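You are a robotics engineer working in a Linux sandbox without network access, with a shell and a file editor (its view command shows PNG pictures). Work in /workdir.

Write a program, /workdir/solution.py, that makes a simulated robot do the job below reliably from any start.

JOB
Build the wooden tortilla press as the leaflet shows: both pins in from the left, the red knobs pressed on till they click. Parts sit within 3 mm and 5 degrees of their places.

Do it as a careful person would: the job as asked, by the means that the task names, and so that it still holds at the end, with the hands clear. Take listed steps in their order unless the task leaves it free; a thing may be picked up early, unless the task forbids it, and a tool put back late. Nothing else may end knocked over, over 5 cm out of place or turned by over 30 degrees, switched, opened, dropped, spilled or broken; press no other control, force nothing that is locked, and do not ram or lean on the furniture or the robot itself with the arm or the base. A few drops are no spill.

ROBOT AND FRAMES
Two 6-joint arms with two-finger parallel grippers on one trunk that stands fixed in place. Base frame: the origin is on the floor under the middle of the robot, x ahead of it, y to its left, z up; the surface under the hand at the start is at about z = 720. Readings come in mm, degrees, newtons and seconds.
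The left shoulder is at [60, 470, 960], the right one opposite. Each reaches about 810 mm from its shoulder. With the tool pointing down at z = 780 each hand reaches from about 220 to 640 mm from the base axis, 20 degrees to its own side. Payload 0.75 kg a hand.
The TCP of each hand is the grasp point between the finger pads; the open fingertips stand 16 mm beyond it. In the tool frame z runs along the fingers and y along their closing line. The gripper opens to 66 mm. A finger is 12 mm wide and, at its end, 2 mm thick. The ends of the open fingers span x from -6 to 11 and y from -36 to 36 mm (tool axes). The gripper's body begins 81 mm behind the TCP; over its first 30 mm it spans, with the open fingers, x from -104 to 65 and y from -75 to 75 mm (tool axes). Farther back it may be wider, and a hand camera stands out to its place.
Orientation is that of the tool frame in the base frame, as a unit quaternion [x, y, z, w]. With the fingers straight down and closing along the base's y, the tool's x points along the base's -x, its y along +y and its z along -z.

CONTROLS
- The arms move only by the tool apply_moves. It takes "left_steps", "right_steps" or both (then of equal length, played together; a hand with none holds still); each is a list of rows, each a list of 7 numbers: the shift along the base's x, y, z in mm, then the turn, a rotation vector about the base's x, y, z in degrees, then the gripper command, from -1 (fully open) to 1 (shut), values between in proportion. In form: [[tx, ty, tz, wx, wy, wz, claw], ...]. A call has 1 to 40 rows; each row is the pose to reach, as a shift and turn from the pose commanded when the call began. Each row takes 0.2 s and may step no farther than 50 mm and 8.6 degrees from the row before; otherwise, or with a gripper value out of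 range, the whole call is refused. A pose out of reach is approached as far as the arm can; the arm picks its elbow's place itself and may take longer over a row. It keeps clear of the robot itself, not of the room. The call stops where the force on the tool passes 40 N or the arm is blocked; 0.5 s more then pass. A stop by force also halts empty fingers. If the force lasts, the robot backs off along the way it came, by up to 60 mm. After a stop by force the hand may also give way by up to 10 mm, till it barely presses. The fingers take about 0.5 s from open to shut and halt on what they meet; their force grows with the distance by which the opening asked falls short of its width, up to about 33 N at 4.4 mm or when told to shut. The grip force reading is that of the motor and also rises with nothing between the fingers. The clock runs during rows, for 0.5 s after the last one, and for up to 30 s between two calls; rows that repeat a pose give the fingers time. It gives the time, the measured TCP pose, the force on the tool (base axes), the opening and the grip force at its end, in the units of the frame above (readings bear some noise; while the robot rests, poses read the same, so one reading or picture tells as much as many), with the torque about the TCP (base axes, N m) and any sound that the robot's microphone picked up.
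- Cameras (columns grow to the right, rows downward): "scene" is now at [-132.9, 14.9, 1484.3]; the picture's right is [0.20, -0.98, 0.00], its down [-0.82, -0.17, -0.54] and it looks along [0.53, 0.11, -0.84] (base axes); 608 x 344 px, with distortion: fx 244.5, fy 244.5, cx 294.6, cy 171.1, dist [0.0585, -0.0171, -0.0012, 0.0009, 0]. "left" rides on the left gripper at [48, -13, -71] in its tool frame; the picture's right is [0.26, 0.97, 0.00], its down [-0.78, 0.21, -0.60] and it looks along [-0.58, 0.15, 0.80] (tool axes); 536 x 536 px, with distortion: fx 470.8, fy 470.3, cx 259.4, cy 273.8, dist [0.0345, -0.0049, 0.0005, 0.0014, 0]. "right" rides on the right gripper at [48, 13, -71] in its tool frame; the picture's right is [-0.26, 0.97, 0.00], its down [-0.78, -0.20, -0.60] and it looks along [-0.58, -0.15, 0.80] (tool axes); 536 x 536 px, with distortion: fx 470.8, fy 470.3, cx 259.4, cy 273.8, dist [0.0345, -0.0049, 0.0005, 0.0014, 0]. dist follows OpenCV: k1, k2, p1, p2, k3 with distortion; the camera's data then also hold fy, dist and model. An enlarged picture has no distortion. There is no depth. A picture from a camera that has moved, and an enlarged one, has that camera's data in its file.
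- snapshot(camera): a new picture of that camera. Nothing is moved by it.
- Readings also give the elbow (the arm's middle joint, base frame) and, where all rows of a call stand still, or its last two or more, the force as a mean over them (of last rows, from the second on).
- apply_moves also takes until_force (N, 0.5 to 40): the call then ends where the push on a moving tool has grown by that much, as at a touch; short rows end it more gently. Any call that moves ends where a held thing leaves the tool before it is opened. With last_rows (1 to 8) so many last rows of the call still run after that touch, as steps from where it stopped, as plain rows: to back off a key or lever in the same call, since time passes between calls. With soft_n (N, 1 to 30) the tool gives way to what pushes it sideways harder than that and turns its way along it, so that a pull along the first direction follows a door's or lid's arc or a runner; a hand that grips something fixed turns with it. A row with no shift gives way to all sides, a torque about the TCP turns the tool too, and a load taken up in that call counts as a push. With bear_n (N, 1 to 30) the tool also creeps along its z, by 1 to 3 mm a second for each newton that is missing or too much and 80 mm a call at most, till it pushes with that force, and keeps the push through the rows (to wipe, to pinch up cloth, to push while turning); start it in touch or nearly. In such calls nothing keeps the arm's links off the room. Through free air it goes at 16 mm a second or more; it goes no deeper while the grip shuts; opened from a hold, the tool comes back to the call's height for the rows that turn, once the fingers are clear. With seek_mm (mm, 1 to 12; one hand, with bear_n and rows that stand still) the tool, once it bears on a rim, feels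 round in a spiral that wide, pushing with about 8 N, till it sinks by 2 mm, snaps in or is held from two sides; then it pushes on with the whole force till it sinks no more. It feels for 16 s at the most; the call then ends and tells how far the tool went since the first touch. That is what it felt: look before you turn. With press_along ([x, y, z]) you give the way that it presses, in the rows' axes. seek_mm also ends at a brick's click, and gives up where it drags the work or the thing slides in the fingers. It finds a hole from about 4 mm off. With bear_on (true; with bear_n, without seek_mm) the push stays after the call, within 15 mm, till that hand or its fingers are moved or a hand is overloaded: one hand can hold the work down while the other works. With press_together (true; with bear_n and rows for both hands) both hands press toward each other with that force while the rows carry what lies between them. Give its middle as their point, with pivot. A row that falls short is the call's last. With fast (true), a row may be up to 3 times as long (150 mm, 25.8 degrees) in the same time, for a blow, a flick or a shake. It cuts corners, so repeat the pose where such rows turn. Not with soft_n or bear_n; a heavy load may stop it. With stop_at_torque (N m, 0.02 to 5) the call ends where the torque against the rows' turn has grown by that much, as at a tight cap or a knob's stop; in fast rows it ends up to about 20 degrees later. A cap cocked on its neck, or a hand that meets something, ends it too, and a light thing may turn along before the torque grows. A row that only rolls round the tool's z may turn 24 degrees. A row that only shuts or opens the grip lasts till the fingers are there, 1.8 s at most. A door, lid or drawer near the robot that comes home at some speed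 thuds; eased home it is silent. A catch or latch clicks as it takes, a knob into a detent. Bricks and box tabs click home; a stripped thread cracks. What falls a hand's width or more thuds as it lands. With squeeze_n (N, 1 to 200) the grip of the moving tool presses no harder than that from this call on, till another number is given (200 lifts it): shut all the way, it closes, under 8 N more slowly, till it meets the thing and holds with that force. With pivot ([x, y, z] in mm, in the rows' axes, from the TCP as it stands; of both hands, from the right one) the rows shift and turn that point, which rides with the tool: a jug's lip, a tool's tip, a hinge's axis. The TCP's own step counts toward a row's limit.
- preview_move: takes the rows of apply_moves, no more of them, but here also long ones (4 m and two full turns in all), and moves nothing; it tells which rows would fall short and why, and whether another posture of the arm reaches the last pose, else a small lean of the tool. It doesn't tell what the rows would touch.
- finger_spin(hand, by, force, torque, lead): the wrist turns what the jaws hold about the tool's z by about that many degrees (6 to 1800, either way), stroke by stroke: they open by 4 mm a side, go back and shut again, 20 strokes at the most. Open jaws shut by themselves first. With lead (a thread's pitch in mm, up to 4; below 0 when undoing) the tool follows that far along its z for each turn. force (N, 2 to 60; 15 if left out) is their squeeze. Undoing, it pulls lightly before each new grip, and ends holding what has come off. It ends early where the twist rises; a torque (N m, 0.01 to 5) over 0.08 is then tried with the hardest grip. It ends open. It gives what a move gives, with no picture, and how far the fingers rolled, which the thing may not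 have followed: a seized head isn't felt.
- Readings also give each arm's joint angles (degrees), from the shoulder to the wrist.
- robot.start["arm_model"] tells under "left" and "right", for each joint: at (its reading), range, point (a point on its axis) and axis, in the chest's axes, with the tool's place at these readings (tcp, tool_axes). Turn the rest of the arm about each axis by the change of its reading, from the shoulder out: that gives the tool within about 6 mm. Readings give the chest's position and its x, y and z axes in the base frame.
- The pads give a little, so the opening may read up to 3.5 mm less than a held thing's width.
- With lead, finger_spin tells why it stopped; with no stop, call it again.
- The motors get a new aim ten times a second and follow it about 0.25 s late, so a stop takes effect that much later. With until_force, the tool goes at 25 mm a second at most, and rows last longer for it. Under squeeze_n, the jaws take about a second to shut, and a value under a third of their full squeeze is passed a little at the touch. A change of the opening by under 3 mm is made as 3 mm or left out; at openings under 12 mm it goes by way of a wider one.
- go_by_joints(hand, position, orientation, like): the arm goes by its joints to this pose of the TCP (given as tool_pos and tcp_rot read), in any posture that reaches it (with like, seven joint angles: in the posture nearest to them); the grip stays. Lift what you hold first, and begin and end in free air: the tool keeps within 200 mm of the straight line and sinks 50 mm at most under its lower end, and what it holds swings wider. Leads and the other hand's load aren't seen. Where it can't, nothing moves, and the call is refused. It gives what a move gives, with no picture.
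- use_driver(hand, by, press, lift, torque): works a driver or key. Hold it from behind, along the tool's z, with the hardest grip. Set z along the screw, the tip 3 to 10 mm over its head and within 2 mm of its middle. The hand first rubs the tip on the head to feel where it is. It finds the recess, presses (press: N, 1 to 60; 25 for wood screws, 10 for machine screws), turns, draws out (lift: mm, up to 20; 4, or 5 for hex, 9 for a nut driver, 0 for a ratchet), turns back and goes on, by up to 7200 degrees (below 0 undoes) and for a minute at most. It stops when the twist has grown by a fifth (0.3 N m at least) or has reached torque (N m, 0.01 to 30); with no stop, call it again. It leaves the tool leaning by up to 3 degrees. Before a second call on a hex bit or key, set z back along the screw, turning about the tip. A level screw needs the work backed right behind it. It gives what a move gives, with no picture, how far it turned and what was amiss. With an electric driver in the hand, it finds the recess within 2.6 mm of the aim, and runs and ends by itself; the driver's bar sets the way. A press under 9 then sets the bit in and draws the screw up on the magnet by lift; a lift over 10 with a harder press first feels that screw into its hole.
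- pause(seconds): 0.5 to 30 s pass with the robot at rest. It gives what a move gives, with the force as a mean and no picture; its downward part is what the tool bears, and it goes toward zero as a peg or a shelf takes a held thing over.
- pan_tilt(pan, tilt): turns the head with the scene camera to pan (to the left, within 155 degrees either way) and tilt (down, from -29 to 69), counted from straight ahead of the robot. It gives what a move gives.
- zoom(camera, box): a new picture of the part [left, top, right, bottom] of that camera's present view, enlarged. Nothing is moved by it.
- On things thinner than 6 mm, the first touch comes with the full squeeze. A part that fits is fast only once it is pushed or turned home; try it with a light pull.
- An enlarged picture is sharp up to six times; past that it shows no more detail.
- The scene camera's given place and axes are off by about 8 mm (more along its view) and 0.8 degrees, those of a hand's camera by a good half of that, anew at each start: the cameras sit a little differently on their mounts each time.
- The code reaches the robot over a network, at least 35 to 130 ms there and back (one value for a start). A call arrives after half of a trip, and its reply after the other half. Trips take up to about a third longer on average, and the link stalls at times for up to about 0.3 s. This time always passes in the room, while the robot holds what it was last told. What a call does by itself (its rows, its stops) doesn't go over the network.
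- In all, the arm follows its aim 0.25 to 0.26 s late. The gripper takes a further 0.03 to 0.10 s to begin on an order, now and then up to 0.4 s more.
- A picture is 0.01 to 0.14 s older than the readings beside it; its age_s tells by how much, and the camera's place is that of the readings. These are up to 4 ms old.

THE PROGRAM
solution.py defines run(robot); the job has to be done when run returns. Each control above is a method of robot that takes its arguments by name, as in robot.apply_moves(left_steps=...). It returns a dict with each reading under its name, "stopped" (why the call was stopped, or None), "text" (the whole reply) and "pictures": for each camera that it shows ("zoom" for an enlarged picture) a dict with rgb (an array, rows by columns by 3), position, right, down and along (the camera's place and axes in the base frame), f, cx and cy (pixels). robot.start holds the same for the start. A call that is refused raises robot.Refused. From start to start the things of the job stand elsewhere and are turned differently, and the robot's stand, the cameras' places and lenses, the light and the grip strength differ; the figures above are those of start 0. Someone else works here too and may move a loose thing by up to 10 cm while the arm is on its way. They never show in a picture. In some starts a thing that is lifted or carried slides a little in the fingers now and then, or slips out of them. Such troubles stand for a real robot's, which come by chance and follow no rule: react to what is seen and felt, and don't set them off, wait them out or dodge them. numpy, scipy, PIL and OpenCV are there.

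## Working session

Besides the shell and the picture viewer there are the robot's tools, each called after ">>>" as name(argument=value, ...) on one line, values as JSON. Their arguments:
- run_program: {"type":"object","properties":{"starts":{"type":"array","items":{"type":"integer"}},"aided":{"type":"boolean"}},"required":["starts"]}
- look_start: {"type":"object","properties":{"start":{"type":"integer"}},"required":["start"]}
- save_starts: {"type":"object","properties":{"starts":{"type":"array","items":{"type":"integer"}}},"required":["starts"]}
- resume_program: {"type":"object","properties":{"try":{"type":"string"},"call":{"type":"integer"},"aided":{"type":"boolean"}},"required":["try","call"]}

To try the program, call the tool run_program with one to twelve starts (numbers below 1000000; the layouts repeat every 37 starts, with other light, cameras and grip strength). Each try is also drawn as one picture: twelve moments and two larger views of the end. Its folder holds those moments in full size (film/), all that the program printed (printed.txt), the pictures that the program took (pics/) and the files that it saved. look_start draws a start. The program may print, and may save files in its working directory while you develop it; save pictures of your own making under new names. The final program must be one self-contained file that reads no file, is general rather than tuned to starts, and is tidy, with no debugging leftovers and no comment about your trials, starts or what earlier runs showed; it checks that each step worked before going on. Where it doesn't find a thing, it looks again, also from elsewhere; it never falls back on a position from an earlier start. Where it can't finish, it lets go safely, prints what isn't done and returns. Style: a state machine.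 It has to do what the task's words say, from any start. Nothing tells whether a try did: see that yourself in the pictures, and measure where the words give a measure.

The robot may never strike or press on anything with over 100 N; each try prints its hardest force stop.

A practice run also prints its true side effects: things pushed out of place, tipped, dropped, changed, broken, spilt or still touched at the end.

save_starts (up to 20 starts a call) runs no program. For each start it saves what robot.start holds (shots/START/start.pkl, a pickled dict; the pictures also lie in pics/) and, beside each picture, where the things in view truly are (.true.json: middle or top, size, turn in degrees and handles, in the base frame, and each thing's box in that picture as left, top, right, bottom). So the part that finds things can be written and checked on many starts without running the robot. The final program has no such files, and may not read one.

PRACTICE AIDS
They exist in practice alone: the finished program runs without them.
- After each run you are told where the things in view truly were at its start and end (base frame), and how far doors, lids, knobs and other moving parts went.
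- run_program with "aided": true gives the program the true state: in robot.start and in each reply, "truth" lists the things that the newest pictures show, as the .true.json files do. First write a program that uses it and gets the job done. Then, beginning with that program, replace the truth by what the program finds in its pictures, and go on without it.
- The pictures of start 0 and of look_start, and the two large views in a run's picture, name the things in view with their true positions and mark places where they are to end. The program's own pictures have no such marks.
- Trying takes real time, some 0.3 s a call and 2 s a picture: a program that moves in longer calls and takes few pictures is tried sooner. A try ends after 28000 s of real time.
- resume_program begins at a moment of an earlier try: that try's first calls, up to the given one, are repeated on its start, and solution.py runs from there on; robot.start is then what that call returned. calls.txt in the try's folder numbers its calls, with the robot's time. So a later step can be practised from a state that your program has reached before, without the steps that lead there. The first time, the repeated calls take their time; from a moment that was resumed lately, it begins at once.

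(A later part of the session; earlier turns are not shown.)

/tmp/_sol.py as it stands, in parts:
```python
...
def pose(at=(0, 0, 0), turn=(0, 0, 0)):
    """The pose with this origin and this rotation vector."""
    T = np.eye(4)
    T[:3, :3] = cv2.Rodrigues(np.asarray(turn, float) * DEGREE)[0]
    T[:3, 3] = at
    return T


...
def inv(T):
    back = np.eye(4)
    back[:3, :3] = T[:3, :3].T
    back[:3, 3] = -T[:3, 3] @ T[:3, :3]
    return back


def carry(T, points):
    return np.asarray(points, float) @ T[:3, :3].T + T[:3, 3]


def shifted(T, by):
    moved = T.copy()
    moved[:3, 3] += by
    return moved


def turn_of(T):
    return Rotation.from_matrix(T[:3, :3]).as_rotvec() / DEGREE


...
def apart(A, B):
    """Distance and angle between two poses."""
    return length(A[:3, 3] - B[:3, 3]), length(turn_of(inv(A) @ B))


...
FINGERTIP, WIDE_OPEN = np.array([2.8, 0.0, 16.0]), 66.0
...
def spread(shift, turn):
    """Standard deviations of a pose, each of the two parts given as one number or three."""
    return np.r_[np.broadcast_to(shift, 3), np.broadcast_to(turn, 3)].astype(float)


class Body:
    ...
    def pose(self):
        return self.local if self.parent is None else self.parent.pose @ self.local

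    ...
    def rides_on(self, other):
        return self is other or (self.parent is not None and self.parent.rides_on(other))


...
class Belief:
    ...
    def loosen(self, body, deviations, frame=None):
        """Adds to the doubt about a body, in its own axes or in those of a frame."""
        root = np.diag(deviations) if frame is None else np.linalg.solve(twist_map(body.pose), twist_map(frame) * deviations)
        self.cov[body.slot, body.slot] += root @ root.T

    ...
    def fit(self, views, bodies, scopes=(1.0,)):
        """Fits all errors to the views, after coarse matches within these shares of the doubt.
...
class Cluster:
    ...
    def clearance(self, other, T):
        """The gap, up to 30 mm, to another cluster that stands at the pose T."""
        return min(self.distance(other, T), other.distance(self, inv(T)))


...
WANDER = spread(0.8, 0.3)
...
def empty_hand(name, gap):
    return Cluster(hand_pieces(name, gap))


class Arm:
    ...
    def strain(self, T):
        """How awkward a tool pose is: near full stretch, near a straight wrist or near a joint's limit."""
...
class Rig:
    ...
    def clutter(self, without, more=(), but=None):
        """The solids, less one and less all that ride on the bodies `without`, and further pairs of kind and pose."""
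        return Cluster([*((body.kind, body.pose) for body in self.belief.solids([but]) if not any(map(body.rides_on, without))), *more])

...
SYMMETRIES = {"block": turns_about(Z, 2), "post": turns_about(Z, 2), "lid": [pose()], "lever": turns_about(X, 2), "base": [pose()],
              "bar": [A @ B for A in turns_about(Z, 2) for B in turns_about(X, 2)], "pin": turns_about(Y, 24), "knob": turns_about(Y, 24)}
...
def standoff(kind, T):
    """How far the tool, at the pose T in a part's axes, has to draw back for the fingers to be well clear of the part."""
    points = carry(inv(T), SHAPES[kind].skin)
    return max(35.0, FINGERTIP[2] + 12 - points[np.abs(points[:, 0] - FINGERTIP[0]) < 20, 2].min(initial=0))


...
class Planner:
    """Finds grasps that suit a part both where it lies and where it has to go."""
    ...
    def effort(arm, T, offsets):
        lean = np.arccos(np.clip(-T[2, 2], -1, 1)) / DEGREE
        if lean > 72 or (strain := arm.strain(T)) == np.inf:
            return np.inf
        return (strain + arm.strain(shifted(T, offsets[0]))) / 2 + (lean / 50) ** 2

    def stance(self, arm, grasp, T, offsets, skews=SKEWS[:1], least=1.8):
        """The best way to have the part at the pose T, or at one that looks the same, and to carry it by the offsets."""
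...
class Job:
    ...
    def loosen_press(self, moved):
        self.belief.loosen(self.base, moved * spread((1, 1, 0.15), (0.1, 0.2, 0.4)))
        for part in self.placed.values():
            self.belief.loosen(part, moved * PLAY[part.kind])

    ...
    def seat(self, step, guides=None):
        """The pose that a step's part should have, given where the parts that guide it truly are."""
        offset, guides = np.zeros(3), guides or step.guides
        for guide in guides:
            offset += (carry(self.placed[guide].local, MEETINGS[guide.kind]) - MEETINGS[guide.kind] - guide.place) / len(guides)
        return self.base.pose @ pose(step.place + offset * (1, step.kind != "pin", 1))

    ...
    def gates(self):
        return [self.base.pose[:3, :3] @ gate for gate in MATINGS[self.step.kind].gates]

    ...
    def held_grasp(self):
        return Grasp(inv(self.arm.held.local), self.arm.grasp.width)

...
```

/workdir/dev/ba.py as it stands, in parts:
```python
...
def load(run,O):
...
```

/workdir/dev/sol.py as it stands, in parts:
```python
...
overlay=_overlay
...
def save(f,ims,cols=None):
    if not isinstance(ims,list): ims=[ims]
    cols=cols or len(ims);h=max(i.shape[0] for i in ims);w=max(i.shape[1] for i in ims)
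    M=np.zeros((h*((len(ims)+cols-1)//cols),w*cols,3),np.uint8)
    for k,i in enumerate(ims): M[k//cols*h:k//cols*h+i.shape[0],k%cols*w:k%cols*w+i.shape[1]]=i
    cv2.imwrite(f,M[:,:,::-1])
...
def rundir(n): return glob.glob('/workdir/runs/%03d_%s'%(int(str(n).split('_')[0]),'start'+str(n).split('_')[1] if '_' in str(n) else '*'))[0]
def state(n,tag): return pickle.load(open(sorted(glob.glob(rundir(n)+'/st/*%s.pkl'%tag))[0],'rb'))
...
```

```bash
cd /workdir/dev; cat > t_conv2.py <<'E'
from sol import *
import sol,sys,re
sys.modules['sol']=sol
def run(f,tool,moved,mount=0,reps=1):
    job,views,bodies,a,k,truth=pickle.load(open(f,'rb'))
    arms=[arm for arm in job.rig.arms if any(v.camera is arm.camera for v in views)]
    before=[arm.pose for arm in arms]; b0=job.base.pose
    bodies=[b for b in bodies if b.known]
    for _ in range(reps):
        for arm in arms: job.belief.loosen(arm.tool,tool*WANDER); job.belief.loosen(arm.camera,mount*spread(1,0.3))
        job.loosen_press(moved)
        found=job.belief.fit(views,bodies)
    out=[]
    for v in views:
        c=np.array([r for (w,b),r in found.items() if w is v and b.rides_on(job.base)]).reshape(-1,2)
        out.append('%d'%(100*c[:,0]@c[:,1]/c[:,0].sum()) if c[:,0].sum()>15 else '--')
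    return job,views,bodies,'/'.join(out)+' '+','.join('%.1f'%apart(T,arm.pose)[0] for T,arm in zip(before,arms))
if __name__=='__main__':
  ims=[]
  for r,tag in [('29_10','0393_071'),('29_10','0416_077'),('29_6','0488_*'),('29_12','0406_*'),('29_18','0374_*'),('29_2','0233_*'),('29_3','0221_039'),('29_12','0250_*')]:
    f=sorted(glob.glob(rundir(r)+'/st/look%s.pkl'%tag))[0]
    R=[run(f,*v) for v in ((0,0),(0,1.5),(1,1.5),(1,1,0,3),(1,1,1,3))]
    print(r,tag[:4],' | '.join(x[-1] for x in R),flush=True)
    job,views,bodies,_=R[3]
    print('    ',' '.join('%s %s'%(s.name.split()[0][0]+p.kind,np.r_[p.local[:3,3]-s.place,turn_of(p.local)].round(1).tolist()) for s,p in job.placed.items() if p.kind in('block',)))
    if len(ims)<4: ims+=[overlay(job.belief,v,bodies) for v in views[1:]]
  save('/workdir/m.png',ims,2)
E
python t_conv2.py
```

```text
29_10 0393 85/72/69 0.2,0.8 | 94/85/82 0.2,0.5 | 94/85/84 0.2,0.5 | 93/85/80 0.4,0.7 | 93/87/80 0.2,0.6
     rblock [-0.2, -0.8, -0.0, 1.6, -0.1, -0.1] lblock [-0.1, -0.6, 0.6, 2.6, -0.5, 0.4]
29_10 0416 73/78/54 0.9,0.7 | 94/78/81 0.3,0.9 | 93/75/81 0.8,1.2 | 94/90/85 0.5,0.8 | 93/86/79 0.2,0.5
     rblock [0.3, -0.9, 0.4, -1.2, 1.8, 0.3] lblock [0.2, -0.6, 0.0, -0.3, 0.1, -0.8]
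29_6 0488 82/79/51 0.1,0.4 | 95/87/87 0.1,0.3 | 95/71/82 0.5,1.5 | 94/68/85 0.7,2.2 | 93/87/85 0.2,3.1
     rblock [-0.2, -1.4, -0.5, -1.4, -0.2, 0.4] lblock [-0.0, -1.5, -0.1, 0.5, -0.4, 0.3]
29_12 0406 91/69/73 0.4,0.9 | 94/81/83 0.3,0.6 | 96/79/78 0.6,0.9 | 94/92/88 0.3,0.5 | 94/95/87 0.2,0.7
     rblock [0.2, -0.8, 0.1, -1.4, 0.9, -0.0] lblock [0.4, -0.2, 0.0, -0.0, -0.3, 1.2]
29_18 0374 83/67/64 0.1,0.2 | 91/93/88 0.2,0.2 | 94/93/84 0.5,0.2 | 93/91/89 0.4,0.3 | 93/68/84 0.1,5.6
     rblock [0.1, -0.9, 0.1, 2.0, -0.4, -0.3] lblock [-0.1, -0.8, 0.5, 2.1, -0.6, 0.2]
29_2 0233 --/22/78 0.2,0.5 | --/97/82 0.2,0.5 | --/98/81 1.0,0.4 | --/98/82 1.3,0.5 | --/98/80 1.3,0.4
     rblock [-0.2, -0.3, 0.2, 0.7, 0.1, 0.6] lblock [-0.3, -0.7, 0.0, -0.8, 0.1, -0.6]
29_3 0221 --/96/69 0.1,0.3 | --/87/81 0.1,0.3 | --/85/88 0.6,0.4 | --/85/89 0.9,0.6 | --/94/89 1.0,1.0
     rblock [-0.6, 0.2, 0.1, 2.5, 0.4, -0.2] lblock [-0.5, -0.2, 1.3, 2.2, -1.4, -0.4]
29_12 0250 --/--/78 0.2,0.5 | --/--/87 0.2,0.5 | --/--/87 0.6,0.8 | --/--/87 1.1,0.9 | --/--/86 1.3,1.0
     rblock [-0.6, -1.6, -0.7, -1.2, 0.1, -1.3] lblock [-0.3, 0.2, 0.2, 0.2, -0.1, -0.7]
```

View /workdir/m.png

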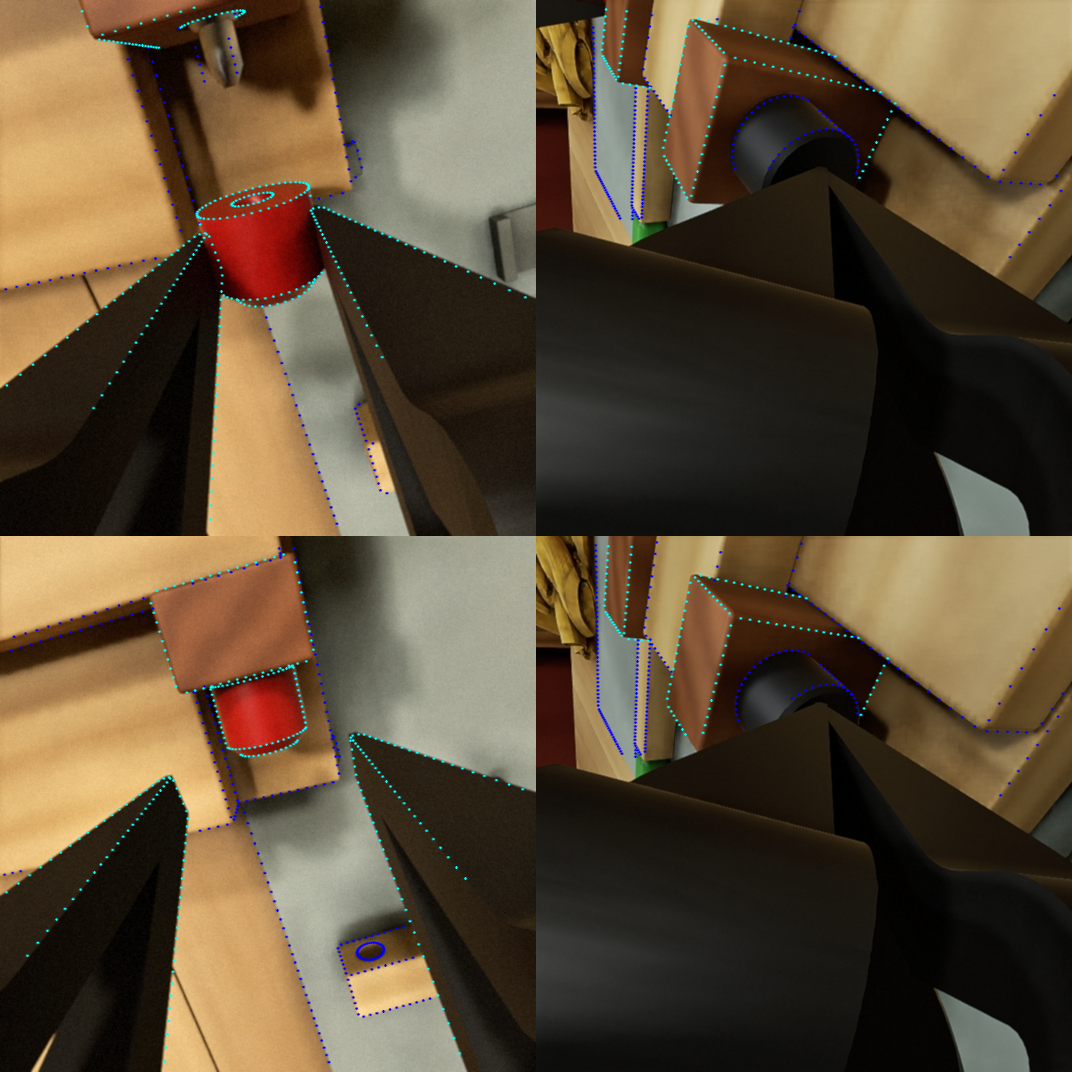

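```bash
cd /workdir/dev; cat > t_lp.py <<'E'
from sol import *
import sol,sys,re
sys.modules['sol']=sol
for tag in ('state0645_set_aside','state0669_set_aside'):
    job=state('29_6',tag); arm=job.arm; part=arm.held
    P=Planner(job.rig,job.bench,part); seat=job.seat(job.step)
    print('seat',seat[:3,3],'grasp tip',carry(inv(part.local),FINGERTIP),'planned',carry(arm.grasp.pose,FINGERTIP),'z',inv(part.local)[:3,2],arm.grasp.pose[:3,2])
    for name,g in (('planned',arm.grasp),('held',job.held_grasp())):
        print(name, (lambda s:s and round(s.cost,1))(P.stance(arm,g,seat,job.gates(),least=0.2)))
        for S in SYMMETRIES['pin']:
            T=seat@S@g.pose; e=P.effort(arm,T,job.gates())
            if e<np.inf:
                op=empty_hand(arm.name,30); back=standoff('pin',g.pose)
                print('   z',T[:3,2],'effort %.1f'%e,'back %.0f strain %.1f'%(back,arm.strain(T@pose(-back*Z))),'room',np.array([P.clutter.clearance(op,T),P.itself.clearance(op,g.pose),P.clutter.clearance(op,T@pose(-back*Z)),*(P.clutter.clearance(empty_hand(arm.name,22),shifted(T,o)) for o in (0*Z,*job.gates()))]))
E
python t_lp.py
```

```text
seat [266.95  52.45 815.  ] grasp tip [ 0.2   6.11 -8.14] planned [ 0.    5.93 -7.73] z [ 0.   -0.28 -0.96] [ 0.   -0.26 -0.97]
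planned None
   z [ 0.11 -0.26 -0.96] effort 0.8 back 35 strain 0.1 room [-1.03  4.42 11.84 -3.64 30.   30.  ]
   z [-0.14 -0.25 -0.96] effort 0.3 back 35 strain 0.1 room [-2.78  4.42  7.28 -3.28 30.   30.  ]
   z [-0.38 -0.25 -0.89] effort 0.5 back 35 strain 0.2 room [-3.02  4.42  7.94 -3.4  30.   30.  ]
   z [-0.6  -0.25 -0.76] effort 0.9 back 35 strain 0.2 room [-2.73  4.42 10.84 -3.05 30.   30.  ]
   z [-0.78 -0.25 -0.58] effort 1.6 back 35 strain 0.5 room [-2.71  4.42  9.24 -3.12 30.   30.  ]
   z [-0.9  -0.25 -0.36] effort 3.0 back 35 strain 2.7 room [-9.19  4.42 -0.46 -9.19 30.   30.  ]
   z [ 0.89 -0.26 -0.38] effort 2.8 back 35 strain 0.8 room [-35.49   4.42 -39.38 -35.49 -35.91 -35.83]
   z [ 0.76 -0.26 -0.6 ] effort 2.0 back 35 strain 0.6 room [-35.26   4.42 -20.82 -35.26 -34.84 -34.91]
   z [ 0.58 -0.26 -0.78] effort 1.8 back 35 strain 0.4 room [-13.39   4.42   8.04 -13.39 -12.97 -13.05]
   z [ 0.36 -0.26 -0.9 ] effort 2.2 back 35 strain 0.5 room [-2.87  4.42  7.23 -3.37 14.17 12.91]
held None
   z [ 0.11 -0.28 -0.95] effort 1.0 back 35 strain 0.1 room [-1.21  4.17 11.28 -3.19 29.18 30.  ]
   z [-0.14 -0.28 -0.95] effort 0.3 back 35 strain 0.1 room [-2.97  4.17  7.15 -2.97 30.   30.  ]
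   z [-0.38 -0.28 -0.88] effort 0.6 back 35 strain 0.2 room [-2.75  4.17  8.15 -3.   30.   30.  ]
   z [-0.59 -0.27 -0.76] effort 1.0 back 35 strain 0.2 room [-2.88  4.17 11.06 -2.74 30.   30.  ]
   z [-0.77 -0.27 -0.58] effort 1.6 back 35 strain 0.4 room [-2.69  4.17  9.05 -2.81 30.   30.  ]
   z [-0.89 -0.27 -0.36] effort 2.9 back 35 strain 2.2 room [-9.57  4.17 -0.75 -9.57 30.   30.  ]
   z [ 0.88 -0.29 -0.38] effort 2.9 back 35 strain 0.8 room [-35.38   4.17 -39.81 -35.38 -35.8  -35.72]
   z [ 0.75 -0.28 -0.59] effort 2.1 back 35 strain 0.6 room [-35.7    4.17 -22.38 -35.7  -35.28 -35.35]
   z [ 0.57 -0.28 -0.77] effort 2.0 back 35 strain 0.6 room [-14.95   4.17   7.85 -14.95 -14.53 -14.6 ]
seat [267.19  52.52 815.02] grasp tip [  0.06   6.21 -11.49] planned [  0.   8. -11.] z [-0.   -0.02 -1.  ] [ 0. -0. -1.]
planned None
   z [ 0.12  0.   -0.99] effort 0.0 back 35 strain 0.0 room [-0.71  4.75  8.71 -4.09 30.   30.  ]
   z [-0.14  0.   -0.99] effort 0.1 back 35 strain 0.1 room [-2.22  4.75  4.45 -5.02 30.   30.  ]
   z [-0.39  0.01 -0.92] effort 0.4 back 35 strain 0.1 room [-3.18  4.75  6.46 -5.16 30.   30.  ]
   z [-0.62  0.01 -0.79] effort 0.8 back 35 strain 0.4 room [-4.32  4.75  8.08 -4.54 30.   28.54]
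   z [-0.8   0.01 -0.6 ] effort 2.1 back 35 strain 4.1 room [-4.52  4.75 -4.34 -5.11 30.   24.69]
   z [ 0.92 -0.   -0.39] effort 2.4 back 35 strain 0.5 room [-32.53   4.75 -39.73 -32.53 -33.01 -32.92]
   z [ 0.79 -0.   -0.62] effort 1.5 back 35 strain 0.3 room [-35.95   4.75 -16.17 -35.95 -35.08 -35.23]
   z [ 0.6 -0.  -0.8] effort 0.8 back 35 strain 0.2 room [-8.12  4.75  6.64 -8.12 -7.64 -7.72]
   z [ 0.37  0.   -0.93] effort 0.3 back 35 strain 0.0 room [-2.64  4.75  4.94 -5.45 18.27 18.18]
held None
   z [ 0.12 -0.02 -0.99] effort 0.0 back 35 strain 0.0 room [-1.02  4.64  8.28 -4.3  30.   30.  ]
   z [-0.14 -0.02 -0.99] effort 0.1 back 35 strain 0.1 room [-2.76  4.64  4.42 -5.07 30.   30.  ]
   z [-0.39 -0.01 -0.92] effort 0.4 back 35 strain 0.1 room [-3.89  4.64  6.34 -5.8  30.   30.  ]
   z [-0.62 -0.01 -0.79] effort 0.8 back 35 strain 0.3 room [-4.15  4.64  8.21 -6.15 30.   29.34]
   z [-0.8  -0.01 -0.6 ] effort 2.1 back 35 strain 3.5 room [-5.03  4.64 -3.53 -6.01 30.   25.5 ]
   z [ 0.92 -0.02 -0.39] effort 2.4 back 35 strain 0.5 room [-32.66   4.64 -39.88 -32.66 -33.14 -33.06]
   z [ 0.79 -0.02 -0.62] effort 1.6 back 35 strain 0.3 room [-35.91   4.64 -16.62 -35.91 -35.04 -35.19]
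   z [ 0.6  -0.02 -0.8 ] effort 0.8 back 35 strain 0.2 room [-8.76  4.64  6.59 -8.76 -8.27 -8.36]
   z [ 0.37 -0.02 -0.93] effort 0.4 back 35 strain 0.0 room [-2.83  4.64  4.75 -5.25 17.76 17.66]
```

```bash
cd /workdir; ls; wc -l src/*.py; ls dev; ls runs | tail -15
```

```text
R.pkl
R2.pkl
R3.pkl
__pycache__
dev
m.png
m0.png
m1.png
m2.png
m3.png
mont.py
pics
runs
shots
solution.py
src
start0
t1.py
t2.py
t3.py
tab.py
   148 src/a_geometry.py
   240 src/b_shapes.py
   348 src/c_vision.py
    84 src/d_search.py
   456 src/e_robot.py
   205 src/f_bench.py
   183 src/g_grasps.py
   736 src/h_job.py
    64 src/z_dev.py
  2464 total
a1.py
a2.py
ba.py
build.sh
cfg.py
crops.py
e1.py
e2.py
e3.py
e4.py
ed.py
f1.py
f2.pkl
f2.py
f3.pkl
f3.py
fake.py
fnd.py
fresh.sh
k1.py
kin.py
lg.py
meas.py
mv.py
off.py
p1.py
p2.py
pl1.py
pl2.py
pl3.py
pl4.py
plot.py
q1.py
q2.py
q3.py
relook.py
res.sh
rp.py
s.sh
s12.py
s13.py
shape.py
show.sh
sol.py
t10.py
t_bar.py
t_col.py
t_conv.py
t_conv2.py
t_cred.py
t_find.py
t_find2.py
t_hand.py
t_inn.py
t_lift.py
t_lp.py
t_mount.py
t_p2.py
t_pick.py
t_pin.py
t_ret.py
t_ret2.py
t_sh.py
t_watch.py
tc.py
tc2.py
x1.py
x2.py
x3.py
x4.py
027_start7
027_start8
027_start9
028_start10
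028_start5
029_start0
029_start10
029_start11
029_start12
029_start13
029_start18
029_start2
029_start3
029_start5
029_start6
```

```bash
cd /workdir; cat src/h_job.py | sed -n 1,480p
```

```text
# ------------------------------------------------------------------------------------------------ the leaflet

class Mating(NamedTuple):
    """How a kind of part goes to its seat, in the base's axes."""
    hand: str  # the arm that usually does it
    way: np.ndarray  # the direction in which the part goes home
    nose: np.ndarray  # the point of the part that has to be right
    gates: list  # offsets from the seat, in free air, at which the part is lined up
    stages: list  # distances from the seat, in touch, at which the progress is checked
    stride: float = 6  # the longest push, which also limits the force where the part sticks
    slack: float = 1.5  # how far short of its seat the part may be let go


MATINGS = {"block": Mating("left", -Z, -TENON * Z, [36 * Z, 18 * Z], [8, 0]),
           "post": Mating("left", -Z, -TENON * Z, [36 * Z, 18 * Z], [8, 0]),
           "lid": Mating("right", -Z, LID_HOLE, [12 * X + 97 * Z, 50 * Z], [30, 19, 5, 0]),
           "bar": Mating("left", -Z, 0 * Z, [32 * Z, 13 * Z], [3, 0]),
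           "lever": Mating("right", -Z, LEVER_HOLE, [52 * Z, 32 * Z], [20, 5, 0]),
           "pin": Mating("left", -Y, -PIN_LENGTH * Y, [125 * Y, 103 * Y], [80, 52, 19, 0], 9.5, 6),
           "knob": Mating("right", Y, 0 * Y, [-33 * Y, -15 * Y], [5])}
# These parts lie flat on what is under them, and nothing but their pin fixes them lengthwise.
SLIDING = ("lid", "lever")
# How far a seated part may give when it is touched: blocks and posts rock in their mortises.
PLAY = {**dict.fromkeys(("block", "post"), spread((0.15, 0.15, 0.25), (1.0, 0.6, 0.5))),
        **dict.fromkeys(SLIDING, spread((0.4, 0.3, 0.02), (0.02, 0.02, 0.2))),
        "bar": spread(0.12, 0.2), "pin": spread((0.15, 0.4, 0.15), 0.1), "knob": spread(0.12, 0.25)}
# The point of a part that later parts have to meet.
MEETINGS = {"block": BLOCK_HOLE, "post": POST_HOLE, "lid": np.array([-25.0, 0, 38]), "lever": LEVER_HOLE, "pin": -PIN_LENGTH * Y}


class Step(NamedTuple):
    """A step of the leaflet: where the part's origin belongs in the base's axes, and the steps whose parts guide it."""
    name: str
    kind: str
    place: tuple
    guides: tuple = ()


STEPS = [RIGHT_BLOCK := Step("right hinge block", "block", (100, -31.5, 0)),
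         LEFT_BLOCK := Step("left hinge block", "block", (100, 31.5, 0)),
         RIGHT_POST := Step("right lever post", "post", (-100, -27.5, 0)),
         LEFT_POST := Step("left lever post", "post", (-100, 27.5, 0)),
         LID := Step("lid", "lid", (15.8, 0, 0), (RIGHT_BLOCK, LEFT_BLOCK)),
         HINGE_PIN := Step("hinge pin", "pin", (100, 42.5, 28.2), (LEFT_BLOCK, LID, RIGHT_BLOCK)),
         Step("hinge knob", "knob", (100, -44.7, 28.2), (HINGE_PIN,)),
         Step("pressure bar", "bar", (-9.3, 0, 45.2), (LID,)),
         LEVER := Step("lever", "lever", (1, 0, 64.2), (RIGHT_POST, LEFT_POST)),
         LEVER_PIN := Step("lever pin", "pin", (-100, 42.5, 64.5), (LEFT_POST, LEVER, RIGHT_POST)),
         Step("lever knob", "knob", (-100, -44.7, 64.5), (LEVER_PIN,))]


# ------------------------------------------------------------------------------------------------ the job

DRAWN_EDGE = 255.0  # the base's near edge comes this far toward the robot
ATTEMPTS = 8
# Where on the table, in the board's axes, a missing part is searched for, and how far forward and inward the camera looks.
REGIONS = [(20, 330, 10), (0, -220, 10), (-200, 170, 0), (-200, -170, 0), (-60, 0, 20), (-190, 400, 0), (-190, -400, 0)]
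SIGHTS = [(0.45, 0.35), (0.15, 0.7), (0.7, 0.1)]


class State(enum.Enum):
    SURVEY = enum.auto()
    DRAW_BASE = enum.auto()
    NEXT_STEP = enum.auto()
    PICK = enum.auto()
    SET_ASIDE = enum.auto()
    MATE = enum.auto()
    PUSH_HOME = enum.auto()
    RETURN_BASE = enum.auto()
    LET_GO = enum.auto()
    REPORT = enum.auto()
    DONE = enum.auto()


class Job:
    """The state machine. Each state is a method that does its work, checks it, and names the next state."""

    def __init__(self, robot):
        self.rig = Rig(robot)
        self.bench, self.belief = Bench(self.rig), self.rig.belief
        self.base = self.bench.base
        self.state, self.step, self.arm = State.SURVEY, STEPS[0], self.rig.left
        self.placed, self.clicked, self.attempts = {}, set(), {}
        self.eyes, self.exits, self.missed = [], {}, set()

    def run(self):
        # For each state: its work, the state to go on with after trouble, and the one to go on with when it is given up.
        table = {State.SURVEY: (self.survey, State.SURVEY, State.REPORT),
                 State.DRAW_BASE: (self.draw_base, State.DRAW_BASE, State.RETURN_BASE),
                 State.NEXT_STEP: (self.next_step, State.NEXT_STEP, State.LET_GO),
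                 State.PICK: (self.pick, State.NEXT_STEP, State.LET_GO),
                 State.SET_ASIDE: (self.set_aside, State.NEXT_STEP, State.LET_GO),
                 State.MATE: (self.mate, State.NEXT_STEP, State.LET_GO),
                 State.PUSH_HOME: (self.push_home, State.NEXT_STEP, State.LET_GO),
                 State.LET_GO: (self.let_go, State.LET_GO, State.RETURN_BASE),
                 State.RETURN_BASE: (self.return_base, State.RETURN_BASE, State.REPORT),
                 State.REPORT: (self.report, State.REPORT, State.DONE)}
        while self.state is not State.DONE:
            work, retry, give_up = table[self.state]
            key = (self.state, self.step)
            self.attempts[key] = self.attempts.get(key, 0) + 1
            if self.attempts[key] > ATTEMPTS * {State.NEXT_STEP: 3, State.RETURN_BASE: 2}.get(self.state, 1):
                self.state = give_up
                continue
            try:
                self.state = work()
            except (Trouble, self.rig.robot.Refused) as trouble:
                print(f"{self.state.name.lower()} ({self.step.name}): {trouble}")
                self.state = retry
            self.withdraw()

    # ---------------------------------------------------------------- looking

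    def look(self, at, arms=None, width=260):
        """Looks at a spot with the head and with the hands. Gives the views and the share of each body's edges found."""
        arms = self.eyes if arms is None else arms
        views = [self.rig.shoot(arm, at, width) for arm in (None, *arms)]
        return views, self.rig.look(views, self.bench.things + [finger for arm in arms if arm.gap > 15 for finger in arm.fingers])

    def loosen_press(self, moved):
        self.belief.loosen(self.base, moved * spread((1, 1, 0.15), (0.1, 0.2, 0.4)))
        for part in self.placed.values():
            self.belief.loosen(part, moved * PLAY[part.kind])

    def look_at_base(self, at, moved):
        """Looks at a spot of the press, which may have been moved by some millimetres."""
        self.loosen_press(moved)
        saved = self.belief.save()
        views, shares = self.look(at, width=300)
        if shares.get(self.base, 1) < 0.75:
            self.belief.restore(saved)
            shares = self.bench.find_base(views)
        for part in self.placed.values():
            if shares.get(part, 1) < 0.45:
                self.belief.loosen(part, spread(1.5, 1.5))
        return views, shares

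    def watch(self, moved):
        """Looks at the part in the working hand and at what lies round it. Tells whether it is still held as it was."""
        arm, part = self.arm, self.arm.held
        self.check_hold(arm)
        before = part.local
        self.belief.loosen(part, (0.4 + moved) * spread((0.5, 0.1, 0.5), (0.15, 0.8, 0.15)), arm.pose)
        views, shares = self.look_at_base(carry(part.pose, MATINGS[part.kind].nose), moved)
        if shares.get(part, 0) < 0.85 and not self.bench.find_in_hand(arm, views, shares):
            raise Trouble(f"the {part.kind} is not to be seen in the hand")
        distance, angle = mismatch(part.kind, before, part.local)
        return distance < 6 and angle < 7

    def check_hold(self, arm):
        if arm.held and abs(arm.gap + 1.5 - arm.grasp.width) > 4.5:
            part, arm.held = arm.held, None
            self.belief.put(part, self.bench.board, part.pose, spread(1, 1))
            part.known = False
            raise Trouble(f"the {part.kind} has slipped from the fingers")

    def search(self, parts, centre, radius, sights):
        """Looks at a region from one side after another, till the parts are found."""
        arm = self.rig.left if centre[1] > self.bench.board.at[1] else self.rig.right
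        self.rig.park(self.rig.other(arm))
        for forward_share, inward_share in sights:
            if (T := self.rig.vantage(arm, centre, (forward_share, -inward_share * arm.side, -1), 380)) is None:
                continue
            self.rig.travel(arm, T)
            views, _ = self.look(centre, [arm], 350)
            self.find(parts, views, centre, radius)
            if all(part.known for part in parts):
                return

    def find(self, parts, views, centre, radius):
        for part in parts:
            part.known = part.known or self.bench.find_in_stock(part, views)
        for part in parts:
            part.known = part.known or self.bench.find_in_stock(part, views) or self.bench.find(part, views, centre, radius)

    def follow_up(self, views, shares, wanted):
        """Searches for loose parts that are not where they were. Tells whether all is as it was."""
        same = True
        for part in self.bench.parts:
            amiss = shares.get(part, 0) < 0.65 if part is wanted else shares.get(part, 1) < 0.25
            if amiss and part.root is self.rig.room and part not in self.placed.values():
                before = part.pose
                distance, angle = mismatch(part.kind, before, part.pose) if self.bench.find_again(part, views) else (np.inf, 0)
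                same = same and distance < 4 and angle < 5
        return same

    def locate(self):
        """The parts that could serve the present step.

        A part that has gone missing is searched for where it was, so that no hand runs into it; if the step needs it, all over.
        """
        parts = [part for part in self.bench.parts if part.kind == self.step.kind and part not in self.placed.values()]
        mating, seat, board = MATINGS[self.step.kind], self.seat(self.step), self.bench.board.pose
        for part in self.bench.parts:
            if not part.known and part in parts and mismatch(part.kind, part.pose, seat)[0] < length(mating.gates[0]) + 30:
                views, _ = self.look_at_base(seat[:3, 3], 1)
                guesses = [(seat @ pose(-depth * mating.way), spread(3, 3), seat) for depth in range(0, int(length(mating.gates[-1])), 8)]
                self.bench.choose(part, views, guesses, self.base, 0.45)
            if part.known:
                self.missed.discard(part)
            elif part in parts or part not in self.missed:
                self.missed.add(part)
                self.search([part], np.r_[part.middle[:2], board[2, 3] + 10], 170, SIGHTS)
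        for centre in carry(board, REGIONS):
            if not any(part.known for part in parts):
                self.search(parts[:1], centre, 170, SIGHTS[:2])
        near = [part for part in parts if part.known and mismatch(part.kind, part.pose, seat)[0] < 30]
        return near or [part for part in parts if part.known]

    # ---------------------------------------------------------------- seats

    def seat(self, step, guides=None):
        """The pose that a step's part should have, given where the parts that guide it truly are."""
        offset, guides = np.zeros(3), guides or step.guides
        for guide in guides:
            offset += (carry(self.placed[guide].local, MEETINGS[guide.kind]) - MEETINGS[guide.kind] - guide.place) / len(guides)
        return self.base.pose @ pose(step.place + offset * (1, step.kind != "pin", 1))

    def misfit(self, step, part):
        """How far a part is short of its seat, how far its nose is beside it, and by how much the part is turned."""
        mating, seat = MATINGS[step.kind], self.seat(step)
        points = np.array([SHAPES[step.kind].middle, mating.nose])
        middle, nose = points - carry(inv(seat) @ part.pose, points)
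        return middle @ mating.way, length(np.cross(nose, mating.way)), mismatch(part.kind, part.pose, seat)[1]

    def sits(self, step, tolerance):
        short, aside, angle = self.misfit(step, self.placed[step])
        if step.kind in ("pin", "knob"):
            return abs(short) < tolerance and aside < 6 and (step.kind == "pin" or step in self.clicked)
        return abs(short) < tolerance and aside < tolerance and angle < 4.5

    def thread(self, step, pin, on, doubt):
        """Notes that a pin lies in its holes and has gone further by `on`; only its depth is in much doubt."""
        T = self.seat(step) @ pose((self.misfit(step, pin)[0] - on) * Y - 0.5 * Z)
        self.belief.put(pin, self.base, T, spread((0.5, doubt, 0.4), 0.4), T @ pose(-42.5 * Y))

    def gates(self):
        return [self.base.pose[:3, :3] @ gate for gate in MATINGS[self.step.kind].gates]

    def way(self, kind):
        return self.base.pose[:3, :3] @ MATINGS[kind].way

    # ---------------------------------------------------------------- getting clear

    def withdraw(self, *arms):
        """Takes hands out of tight places by the ways noted for them, opening those that hold nothing."""
        for arm in arms or list(self.exits):
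            opening, poses = self.exits.pop(arm, (None, []))
            try:
                self.check_hold(arm)
            except Trouble as trouble:
                print(trouble)
            try:
                if opening and not arm.held and arm.opening < opening - 1:
                    self.rig.grip(arm, opening)
                if poses:
                    self.rig.follow(arm, *poses, step=8)
            except (Trouble, self.rig.robot.Refused) as trouble:
                print(f"drawing back: {trouble}")

    def release(self, stance, part, parent):
        """Lets go of a part, draws back, and looks where the part has come to rest."""
        arm = stance.arm
        back = standoff(part.kind, inv(part.pose) @ arm.pose)
        if arm.held:
            self.belief.put(part, parent, part.pose, spread(1.0, 1.5), pose(part.middle))
        arm.held, self.exits[arm] = None, (stance.opening, [arm.pose @ pose(-back * Z)])
        self.withdraw(arm)
        views, shares = self.look_at_base(part.middle, 0.5)
        nearby = [(part.pose, spread(4, 5), pose(part.middle))]
        if self.bench.merit(part, views, shares) < 0.35 and not self.bench.choose(part, views, nearby, parent, 0.35):
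            part.known = False
            raise Trouble(f"the {part.kind} is not where it was let go")

    def set_fingers(self, body, points, way, ahead=0 * X, keep_off=()):
        """Sets shut fingers on a body, ready to push along `way`; `points` gives each arm's point in the body's axes.

        Two hands keep to their own sides of a screen thought between them.
        """
        relative, spot = {}, carry(body.pose, list(points.values())).mean(axis=0)
        for arm, point in points.items():
            screen = [("screen", pose(spot, (90 - 90 * arm.side) * Z))] * (len(points) - 1)
            T = touching(self.rig, arm, body, carry(body.pose, point), way, ahead, [*keep_off, *screen])
            relative[arm], arm.opening = inv(body.pose) @ T, 0
            self.rig.travel(arm, shifted(T, 45 * Z - 7 * way))
            self.eyes = [*dict.fromkeys([*self.eyes, arm])]
        self.look_at_base(spot, 0.3)
        for arm in points:
            T = body.pose @ relative[arm]
            self.note_exit(arm, T, way)
            self.rig.follow(arm, shifted(T, -6 * way), step=8)
            self.rig.settle(arm, shifted(T, -5 * way), way=way)
        self.look_at_base(spot, 0.3)
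        self.rig.press({arm: (body.pose @ relative[arm], FINGERTIP, way) for arm in points}, 0, 1)

    def note_exit(self, arm, T, way):
        self.exits[arm] = (None, [shifted(T, -6 * way), shifted(T, 45 * Z - 7 * way)])

    def shove(self, moves, way, most):
        """Pushes on with the fingers that are set, each by its shift. Gives the shifts that were made."""
        before = {arm: carry(arm.pose, FINGERTIP) for arm in moves}
        self.rig.press({arm: (shifted(arm.pose, by), FINGERTIP, way) for arm, by in moves.items()}, most / 3, most, 0.5)
        for arm in moves:
            self.note_exit(arm, arm.pose, way)
        return {arm: carry(arm.pose, FINGERTIP) - before[arm] for arm in moves}

    # ---------------------------------------------------------------- the states

    def survey(self):
        """Finds the board and the parts, and how the cameras sit on the hands."""
        rig, bench = self.rig, self.bench
        attempt = self.attempts[self.state, self.step] - 1
        rig.anchor()
        rig.move({arm: arm.swing(arm.q, inverse(arm.side, PARK[arm.name])) for arm in rig.arms})
        rig.turn_head((0, 10, -10)[attempt % 3], 52 - 3 * (attempt // 3))
        if self.look(bench.board.at, [], 650)[1].get(bench.board, 0) < 0.4:
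            raise Trouble("the board is not to be seen")
        views = [rig.shoot(None, carry(bench.board.pose, (0, -230, 10)), 330)]
        for arm in rig.arms:
            sight = (0.5 - 0.15 * (attempt % 3), -(0.4 - 0.2 * (attempt % 2)) * arm.side, -1)
            T = rig.vantage(arm, carry(bench.board.pose, (-20, (160 - 10 * attempt) * arm.side, 10)), sight, 360)
            rig.travel(arm, T if T is not None else PARK[arm.name])
        for arm in rig.arms:
            views.append(rig.shoot(arm))
            arm.sighted = arm.sighted or rig.fit_camera_mount(arm, views[-1])
            if not arm.sighted:
                raise Trouble(f"the {arm.name} camera does not show its fingers well")
        saved = self.belief.save()
        found = self.belief.fit(views, bench.things + rig.left.fingers + rig.right.fingers, (1.3, 0.5, 0.2))
        if min(found.get((view, self.base), (0, 0))[1] for view in views[1:]) < 0.8:
            self.belief.restore(saved)
            raise Trouble("the hands' pictures do not match the board")
        for side, centre in ((-1, (0, -230, 10)), (1, (20, 340, 20))):
            parts = [part for part in bench.parts if SIDES[MATINGS[part.kind].hand] == side]
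            for part in parts:
                part.known = part.known or (side < 0 and bench.find_in_stock(part, views))
            if not all(part.known for part in parts):
                self.search(parts, carry(bench.board.pose, centre), 185, SIGHTS)
        return State.DRAW_BASE

    def draw_base(self):
        """Pinches the wall between a near mortise and the base's edge, lifts it over the brackets and draws it near."""
        rig, bench, board = self.rig, self.bench, self.bench.board
        goal = DRAWN_EDGE + 120 - board.at[0]
        if bench.along < goal + 15:
            return State.NEXT_STEP
        options = []
        for arm, lean in itertools.product(rig.arms, (0, 4, 8, 12, 17)):
            wall, rotation = np.array([-113.75, (28 - lean / 6) * arm.side, -9.5]), pointing(-90 * arm.side, lean)
            grasp = shifted(rotation, wall - carry(rotation, FINGERTIP))
            options.append((arm.strain(self.base.pose @ grasp) + lean / 12, arm, wall, grasp))
        _, arm, wall, grasp = min(options, key=lambda option: option[0])
        rig.park(rig.other(arm))
        self.eyes, arm.opening = [arm], 21.5
        rig.travel(arm, self.base.pose @ shifted(grasp, 45 * Z))
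        for height in (45, 16):
            rig.settle(arm, self.base.pose @ shifted(grasp, height * Z), tolerance=1.5)
            self.look_at_base(carry(self.base.pose, wall), 0)
        rig.settle(arm, self.base.pose @ shifted(grasp, 13 * Z), tolerance=0.7, way=Z)
        self.exits[arm] = (21.5, [shifted(arm.pose, 25 * Z)])
        if rig.press({arm: (self.base.pose @ grasp, FINGERTIP, -Z)}, 0, 2) > 3:
            raise Trouble("the finger does not go into the mortise")
        rig.grip(arm, 0)
        if not 8 < arm.gap < 16:
            raise Trouble("the fingers have missed the base")
        level, poses = board.at[2] + BRACKET_HEIGHT + BASE_THICKNESS + wall[2], []
        for along in np.linspace(min(bench.along, -2), goal, 12):
            spot = carry(board.pose @ resting_base(along), wall)
            height = max(spot[2] + np.interp(along, (-112, 0), (1, 5)), level)
            poses.append(pose(np.r_[spot[:2], height], np.interp(along, (-112, 0), (1.5, 3)) * Y) @ shifted(grasp, -wall))
        try:
            start = carry(arm.pose, FINGERTIP)
            lifted = shifted(poses[0], start + (carry(poses[0], FINGERTIP) - start) * Z + X - carry(poses[0], FINGERTIP))
            if rig.press({arm: (lifted, FINGERTIP, Z)}, 4, 16, 2) > 4:
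                spot = start
            else:
                rig.move({arm: arm.line(*poses[1:], step=7)}, {arm: (FINGERTIP, 3 * Z - 2 * X)})
                spot = carry(board.pose @ resting_base(carry(inv(board.pose) @ arm.pose, FINGERTIP)[0] + 116), wall)
            rig.press({arm: (shifted(arm.pose, (spot - carry(arm.pose, FINGERTIP)) * Z), FINGERTIP, -Z)}, -2, 1, 2)
        finally:
            self.exits[arm] = (21.5, [shifted(arm.pose, 14 * Z), shifted(arm.pose, (10, 0, 50))])
            tip = carry(inv(board.pose) @ arm.pose, FINGERTIP)
            T = shifted(board.pose @ resting_base(tip[0] + 116), (tip[1] - wall[1]) * Y)
            self.belief.put(self.base, board, T, spread((3, 3, 1), (0.5, 1, 2)))
        self.withdraw()
        self.look_at_base(self.base.at, 0)
        return State.DRAW_BASE

    def next_step(self):
        """Goes through the leaflet to the first step that is not done. The latest part must suit the one to come."""
        self.eyes = []
        for step in STEPS:
            self.step = step
            if step not in self.placed:
                self.arm = next((arm for arm in self.rig.arms if arm.held and arm.held.kind == step.kind), None)
                return State.MATE if self.arm else State.PICK
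            latest = step == list(self.placed)[-1]
            if not self.sits(step, 2.8):
                if step.kind in ("pin", "knob") and self.misfit(step, self.placed[step])[1] < 6:
                    return State.PUSH_HOME
                if latest:
                    del self.placed[step]
                    return State.NEXT_STEP
        return State.RETURN_BASE

    def plan(self, parts):
        """The part to take and the stance in which to take it: straight to its seat if that is easy, else by a rest."""
        mating, options = MATINGS[self.step.kind], []
        usual = [arm for arm in self.rig.arms if arm.name == mating.hand and not arm.held]
        for arms in (usual, [arm for arm in self.rig.arms if not arm.held]):
            for part in parts:
                planner = Planner(self.rig, self.bench, part)
                stocked = any(length(part.at - carry(self.bench.board.pose, place)) < 5 for place in STOCK[part.kind])
                fixed = part.parent is self.base or (stocked and part.kind in ("block", "post", "pin", "knob"))
                picks = planner.stances(arms, part.pose, LIFTS, SKEWS[:1] if fixed else SKEWS, least=0.6)
                places = planner.stances(arms, self.seat(self.step), self.gates())
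                options.append((*planner.direct(picks, places, mating.nose, self.way(part.kind)), part))
                if arms is not usual:
                    cost, pick, _ = planner.staged(picks.values(), places.values())
                    options.append((cost + 3, pick, part))
            cost, stance, part = min(options, key=lambda option: option[0])
            if cost < 12:
                break
        if cost == np.inf:
            for part in parts:
                part.known = False
            raise Trouble(f"no grasp suits the {self.step.kind}")
        return part, stance

    def pick(self):
        """Takes the step's part and lifts it."""
        rig, parts = self.rig, self.locate()
        if not parts:
            raise Trouble(f"no {self.step.kind} is to be found")
        part, stance = self.plan(parts)
        planned, arm = part.pose, stance.arm
        relative = inv(planned) @ stance.tool
        back = pose(-standoff(part.kind, relative) * Z)
        rig.park(rig.other(arm))
        self.arm, self.eyes, arm.opening = arm, [arm], stance.opening
        rig.travel(arm, stance.tool @ back)
        self.belief.loosen(part, spread((0.7, 0.7, 0.1), (0.1, 0.1, 1)), pose(part.middle))
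        views, shares = self.look(part.middle, width=300)
        if not self.follow_up(views, shares, part) or mismatch(part.kind, planned, part.pose)[0] > 8:
            return State.PICK
        T = part.pose @ relative
        self.exits[arm] = (stance.opening, [T @ back])
        rig.settle(arm, T @ back, tolerance=1.5, way=T[:3, 2])
        rig.follow(arm, T @ pose(-3 * Z), step=7)
        rig.settle(arm, T)
        rig.grip(arm, 0)
        if abs(arm.gap + 1.5 - stance.grasp.width) > 4.5:
            raise Trouble(f"the fingers have missed the {part.kind}")
        self.take(part, stance.grasp.pose)
        arm.grasp = stance.grasp
        arm.unsettle(1)
        self.exits[arm] = (stance.opening, [shifted(arm.pose, lift) for lift in LIFTS[::-1]])
        self.withdraw()
        return State.MATE if arm.held else State.NEXT_STEP

    def take(self, part, grasp):
        """Notes that the working hand holds a part, with the tool at about this pose in the part's axes."""
        arm = self.arm
        self.belief.put(part, arm.tool, arm.pose @ inv(grasp), spread((1.8, 0.3, 1.8), (0.7, 2.5, 0.7)), arm.pose @ pose(8 * Z))
        arm.held = part

    def held_grasp(self):
        return Grasp(inv(self.arm.held.local), self.arm.grasp.width)

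    def set_aside(self):
        """Sets the held part down on the table, in a pose from which a better grasp can be had."""
        rig, arm, part = self.rig, self.arm, self.arm.held
        planner = Planner(rig, self.bench, part)
        places = planner.stances(rig.arms, self.seat(self.step), self.gates()) if part.kind == self.step.kind else {}
        hold = [Stance(0.0, arm, self.held_grasp(), part.pose, arm.pose, 0.0)]
        rest = planner.staged(hold, places.values())[2] or planner.staged(hold, [])[2]
        if rest is None:
            raise Trouble(f"there is no place to set the {part.kind} down")
```

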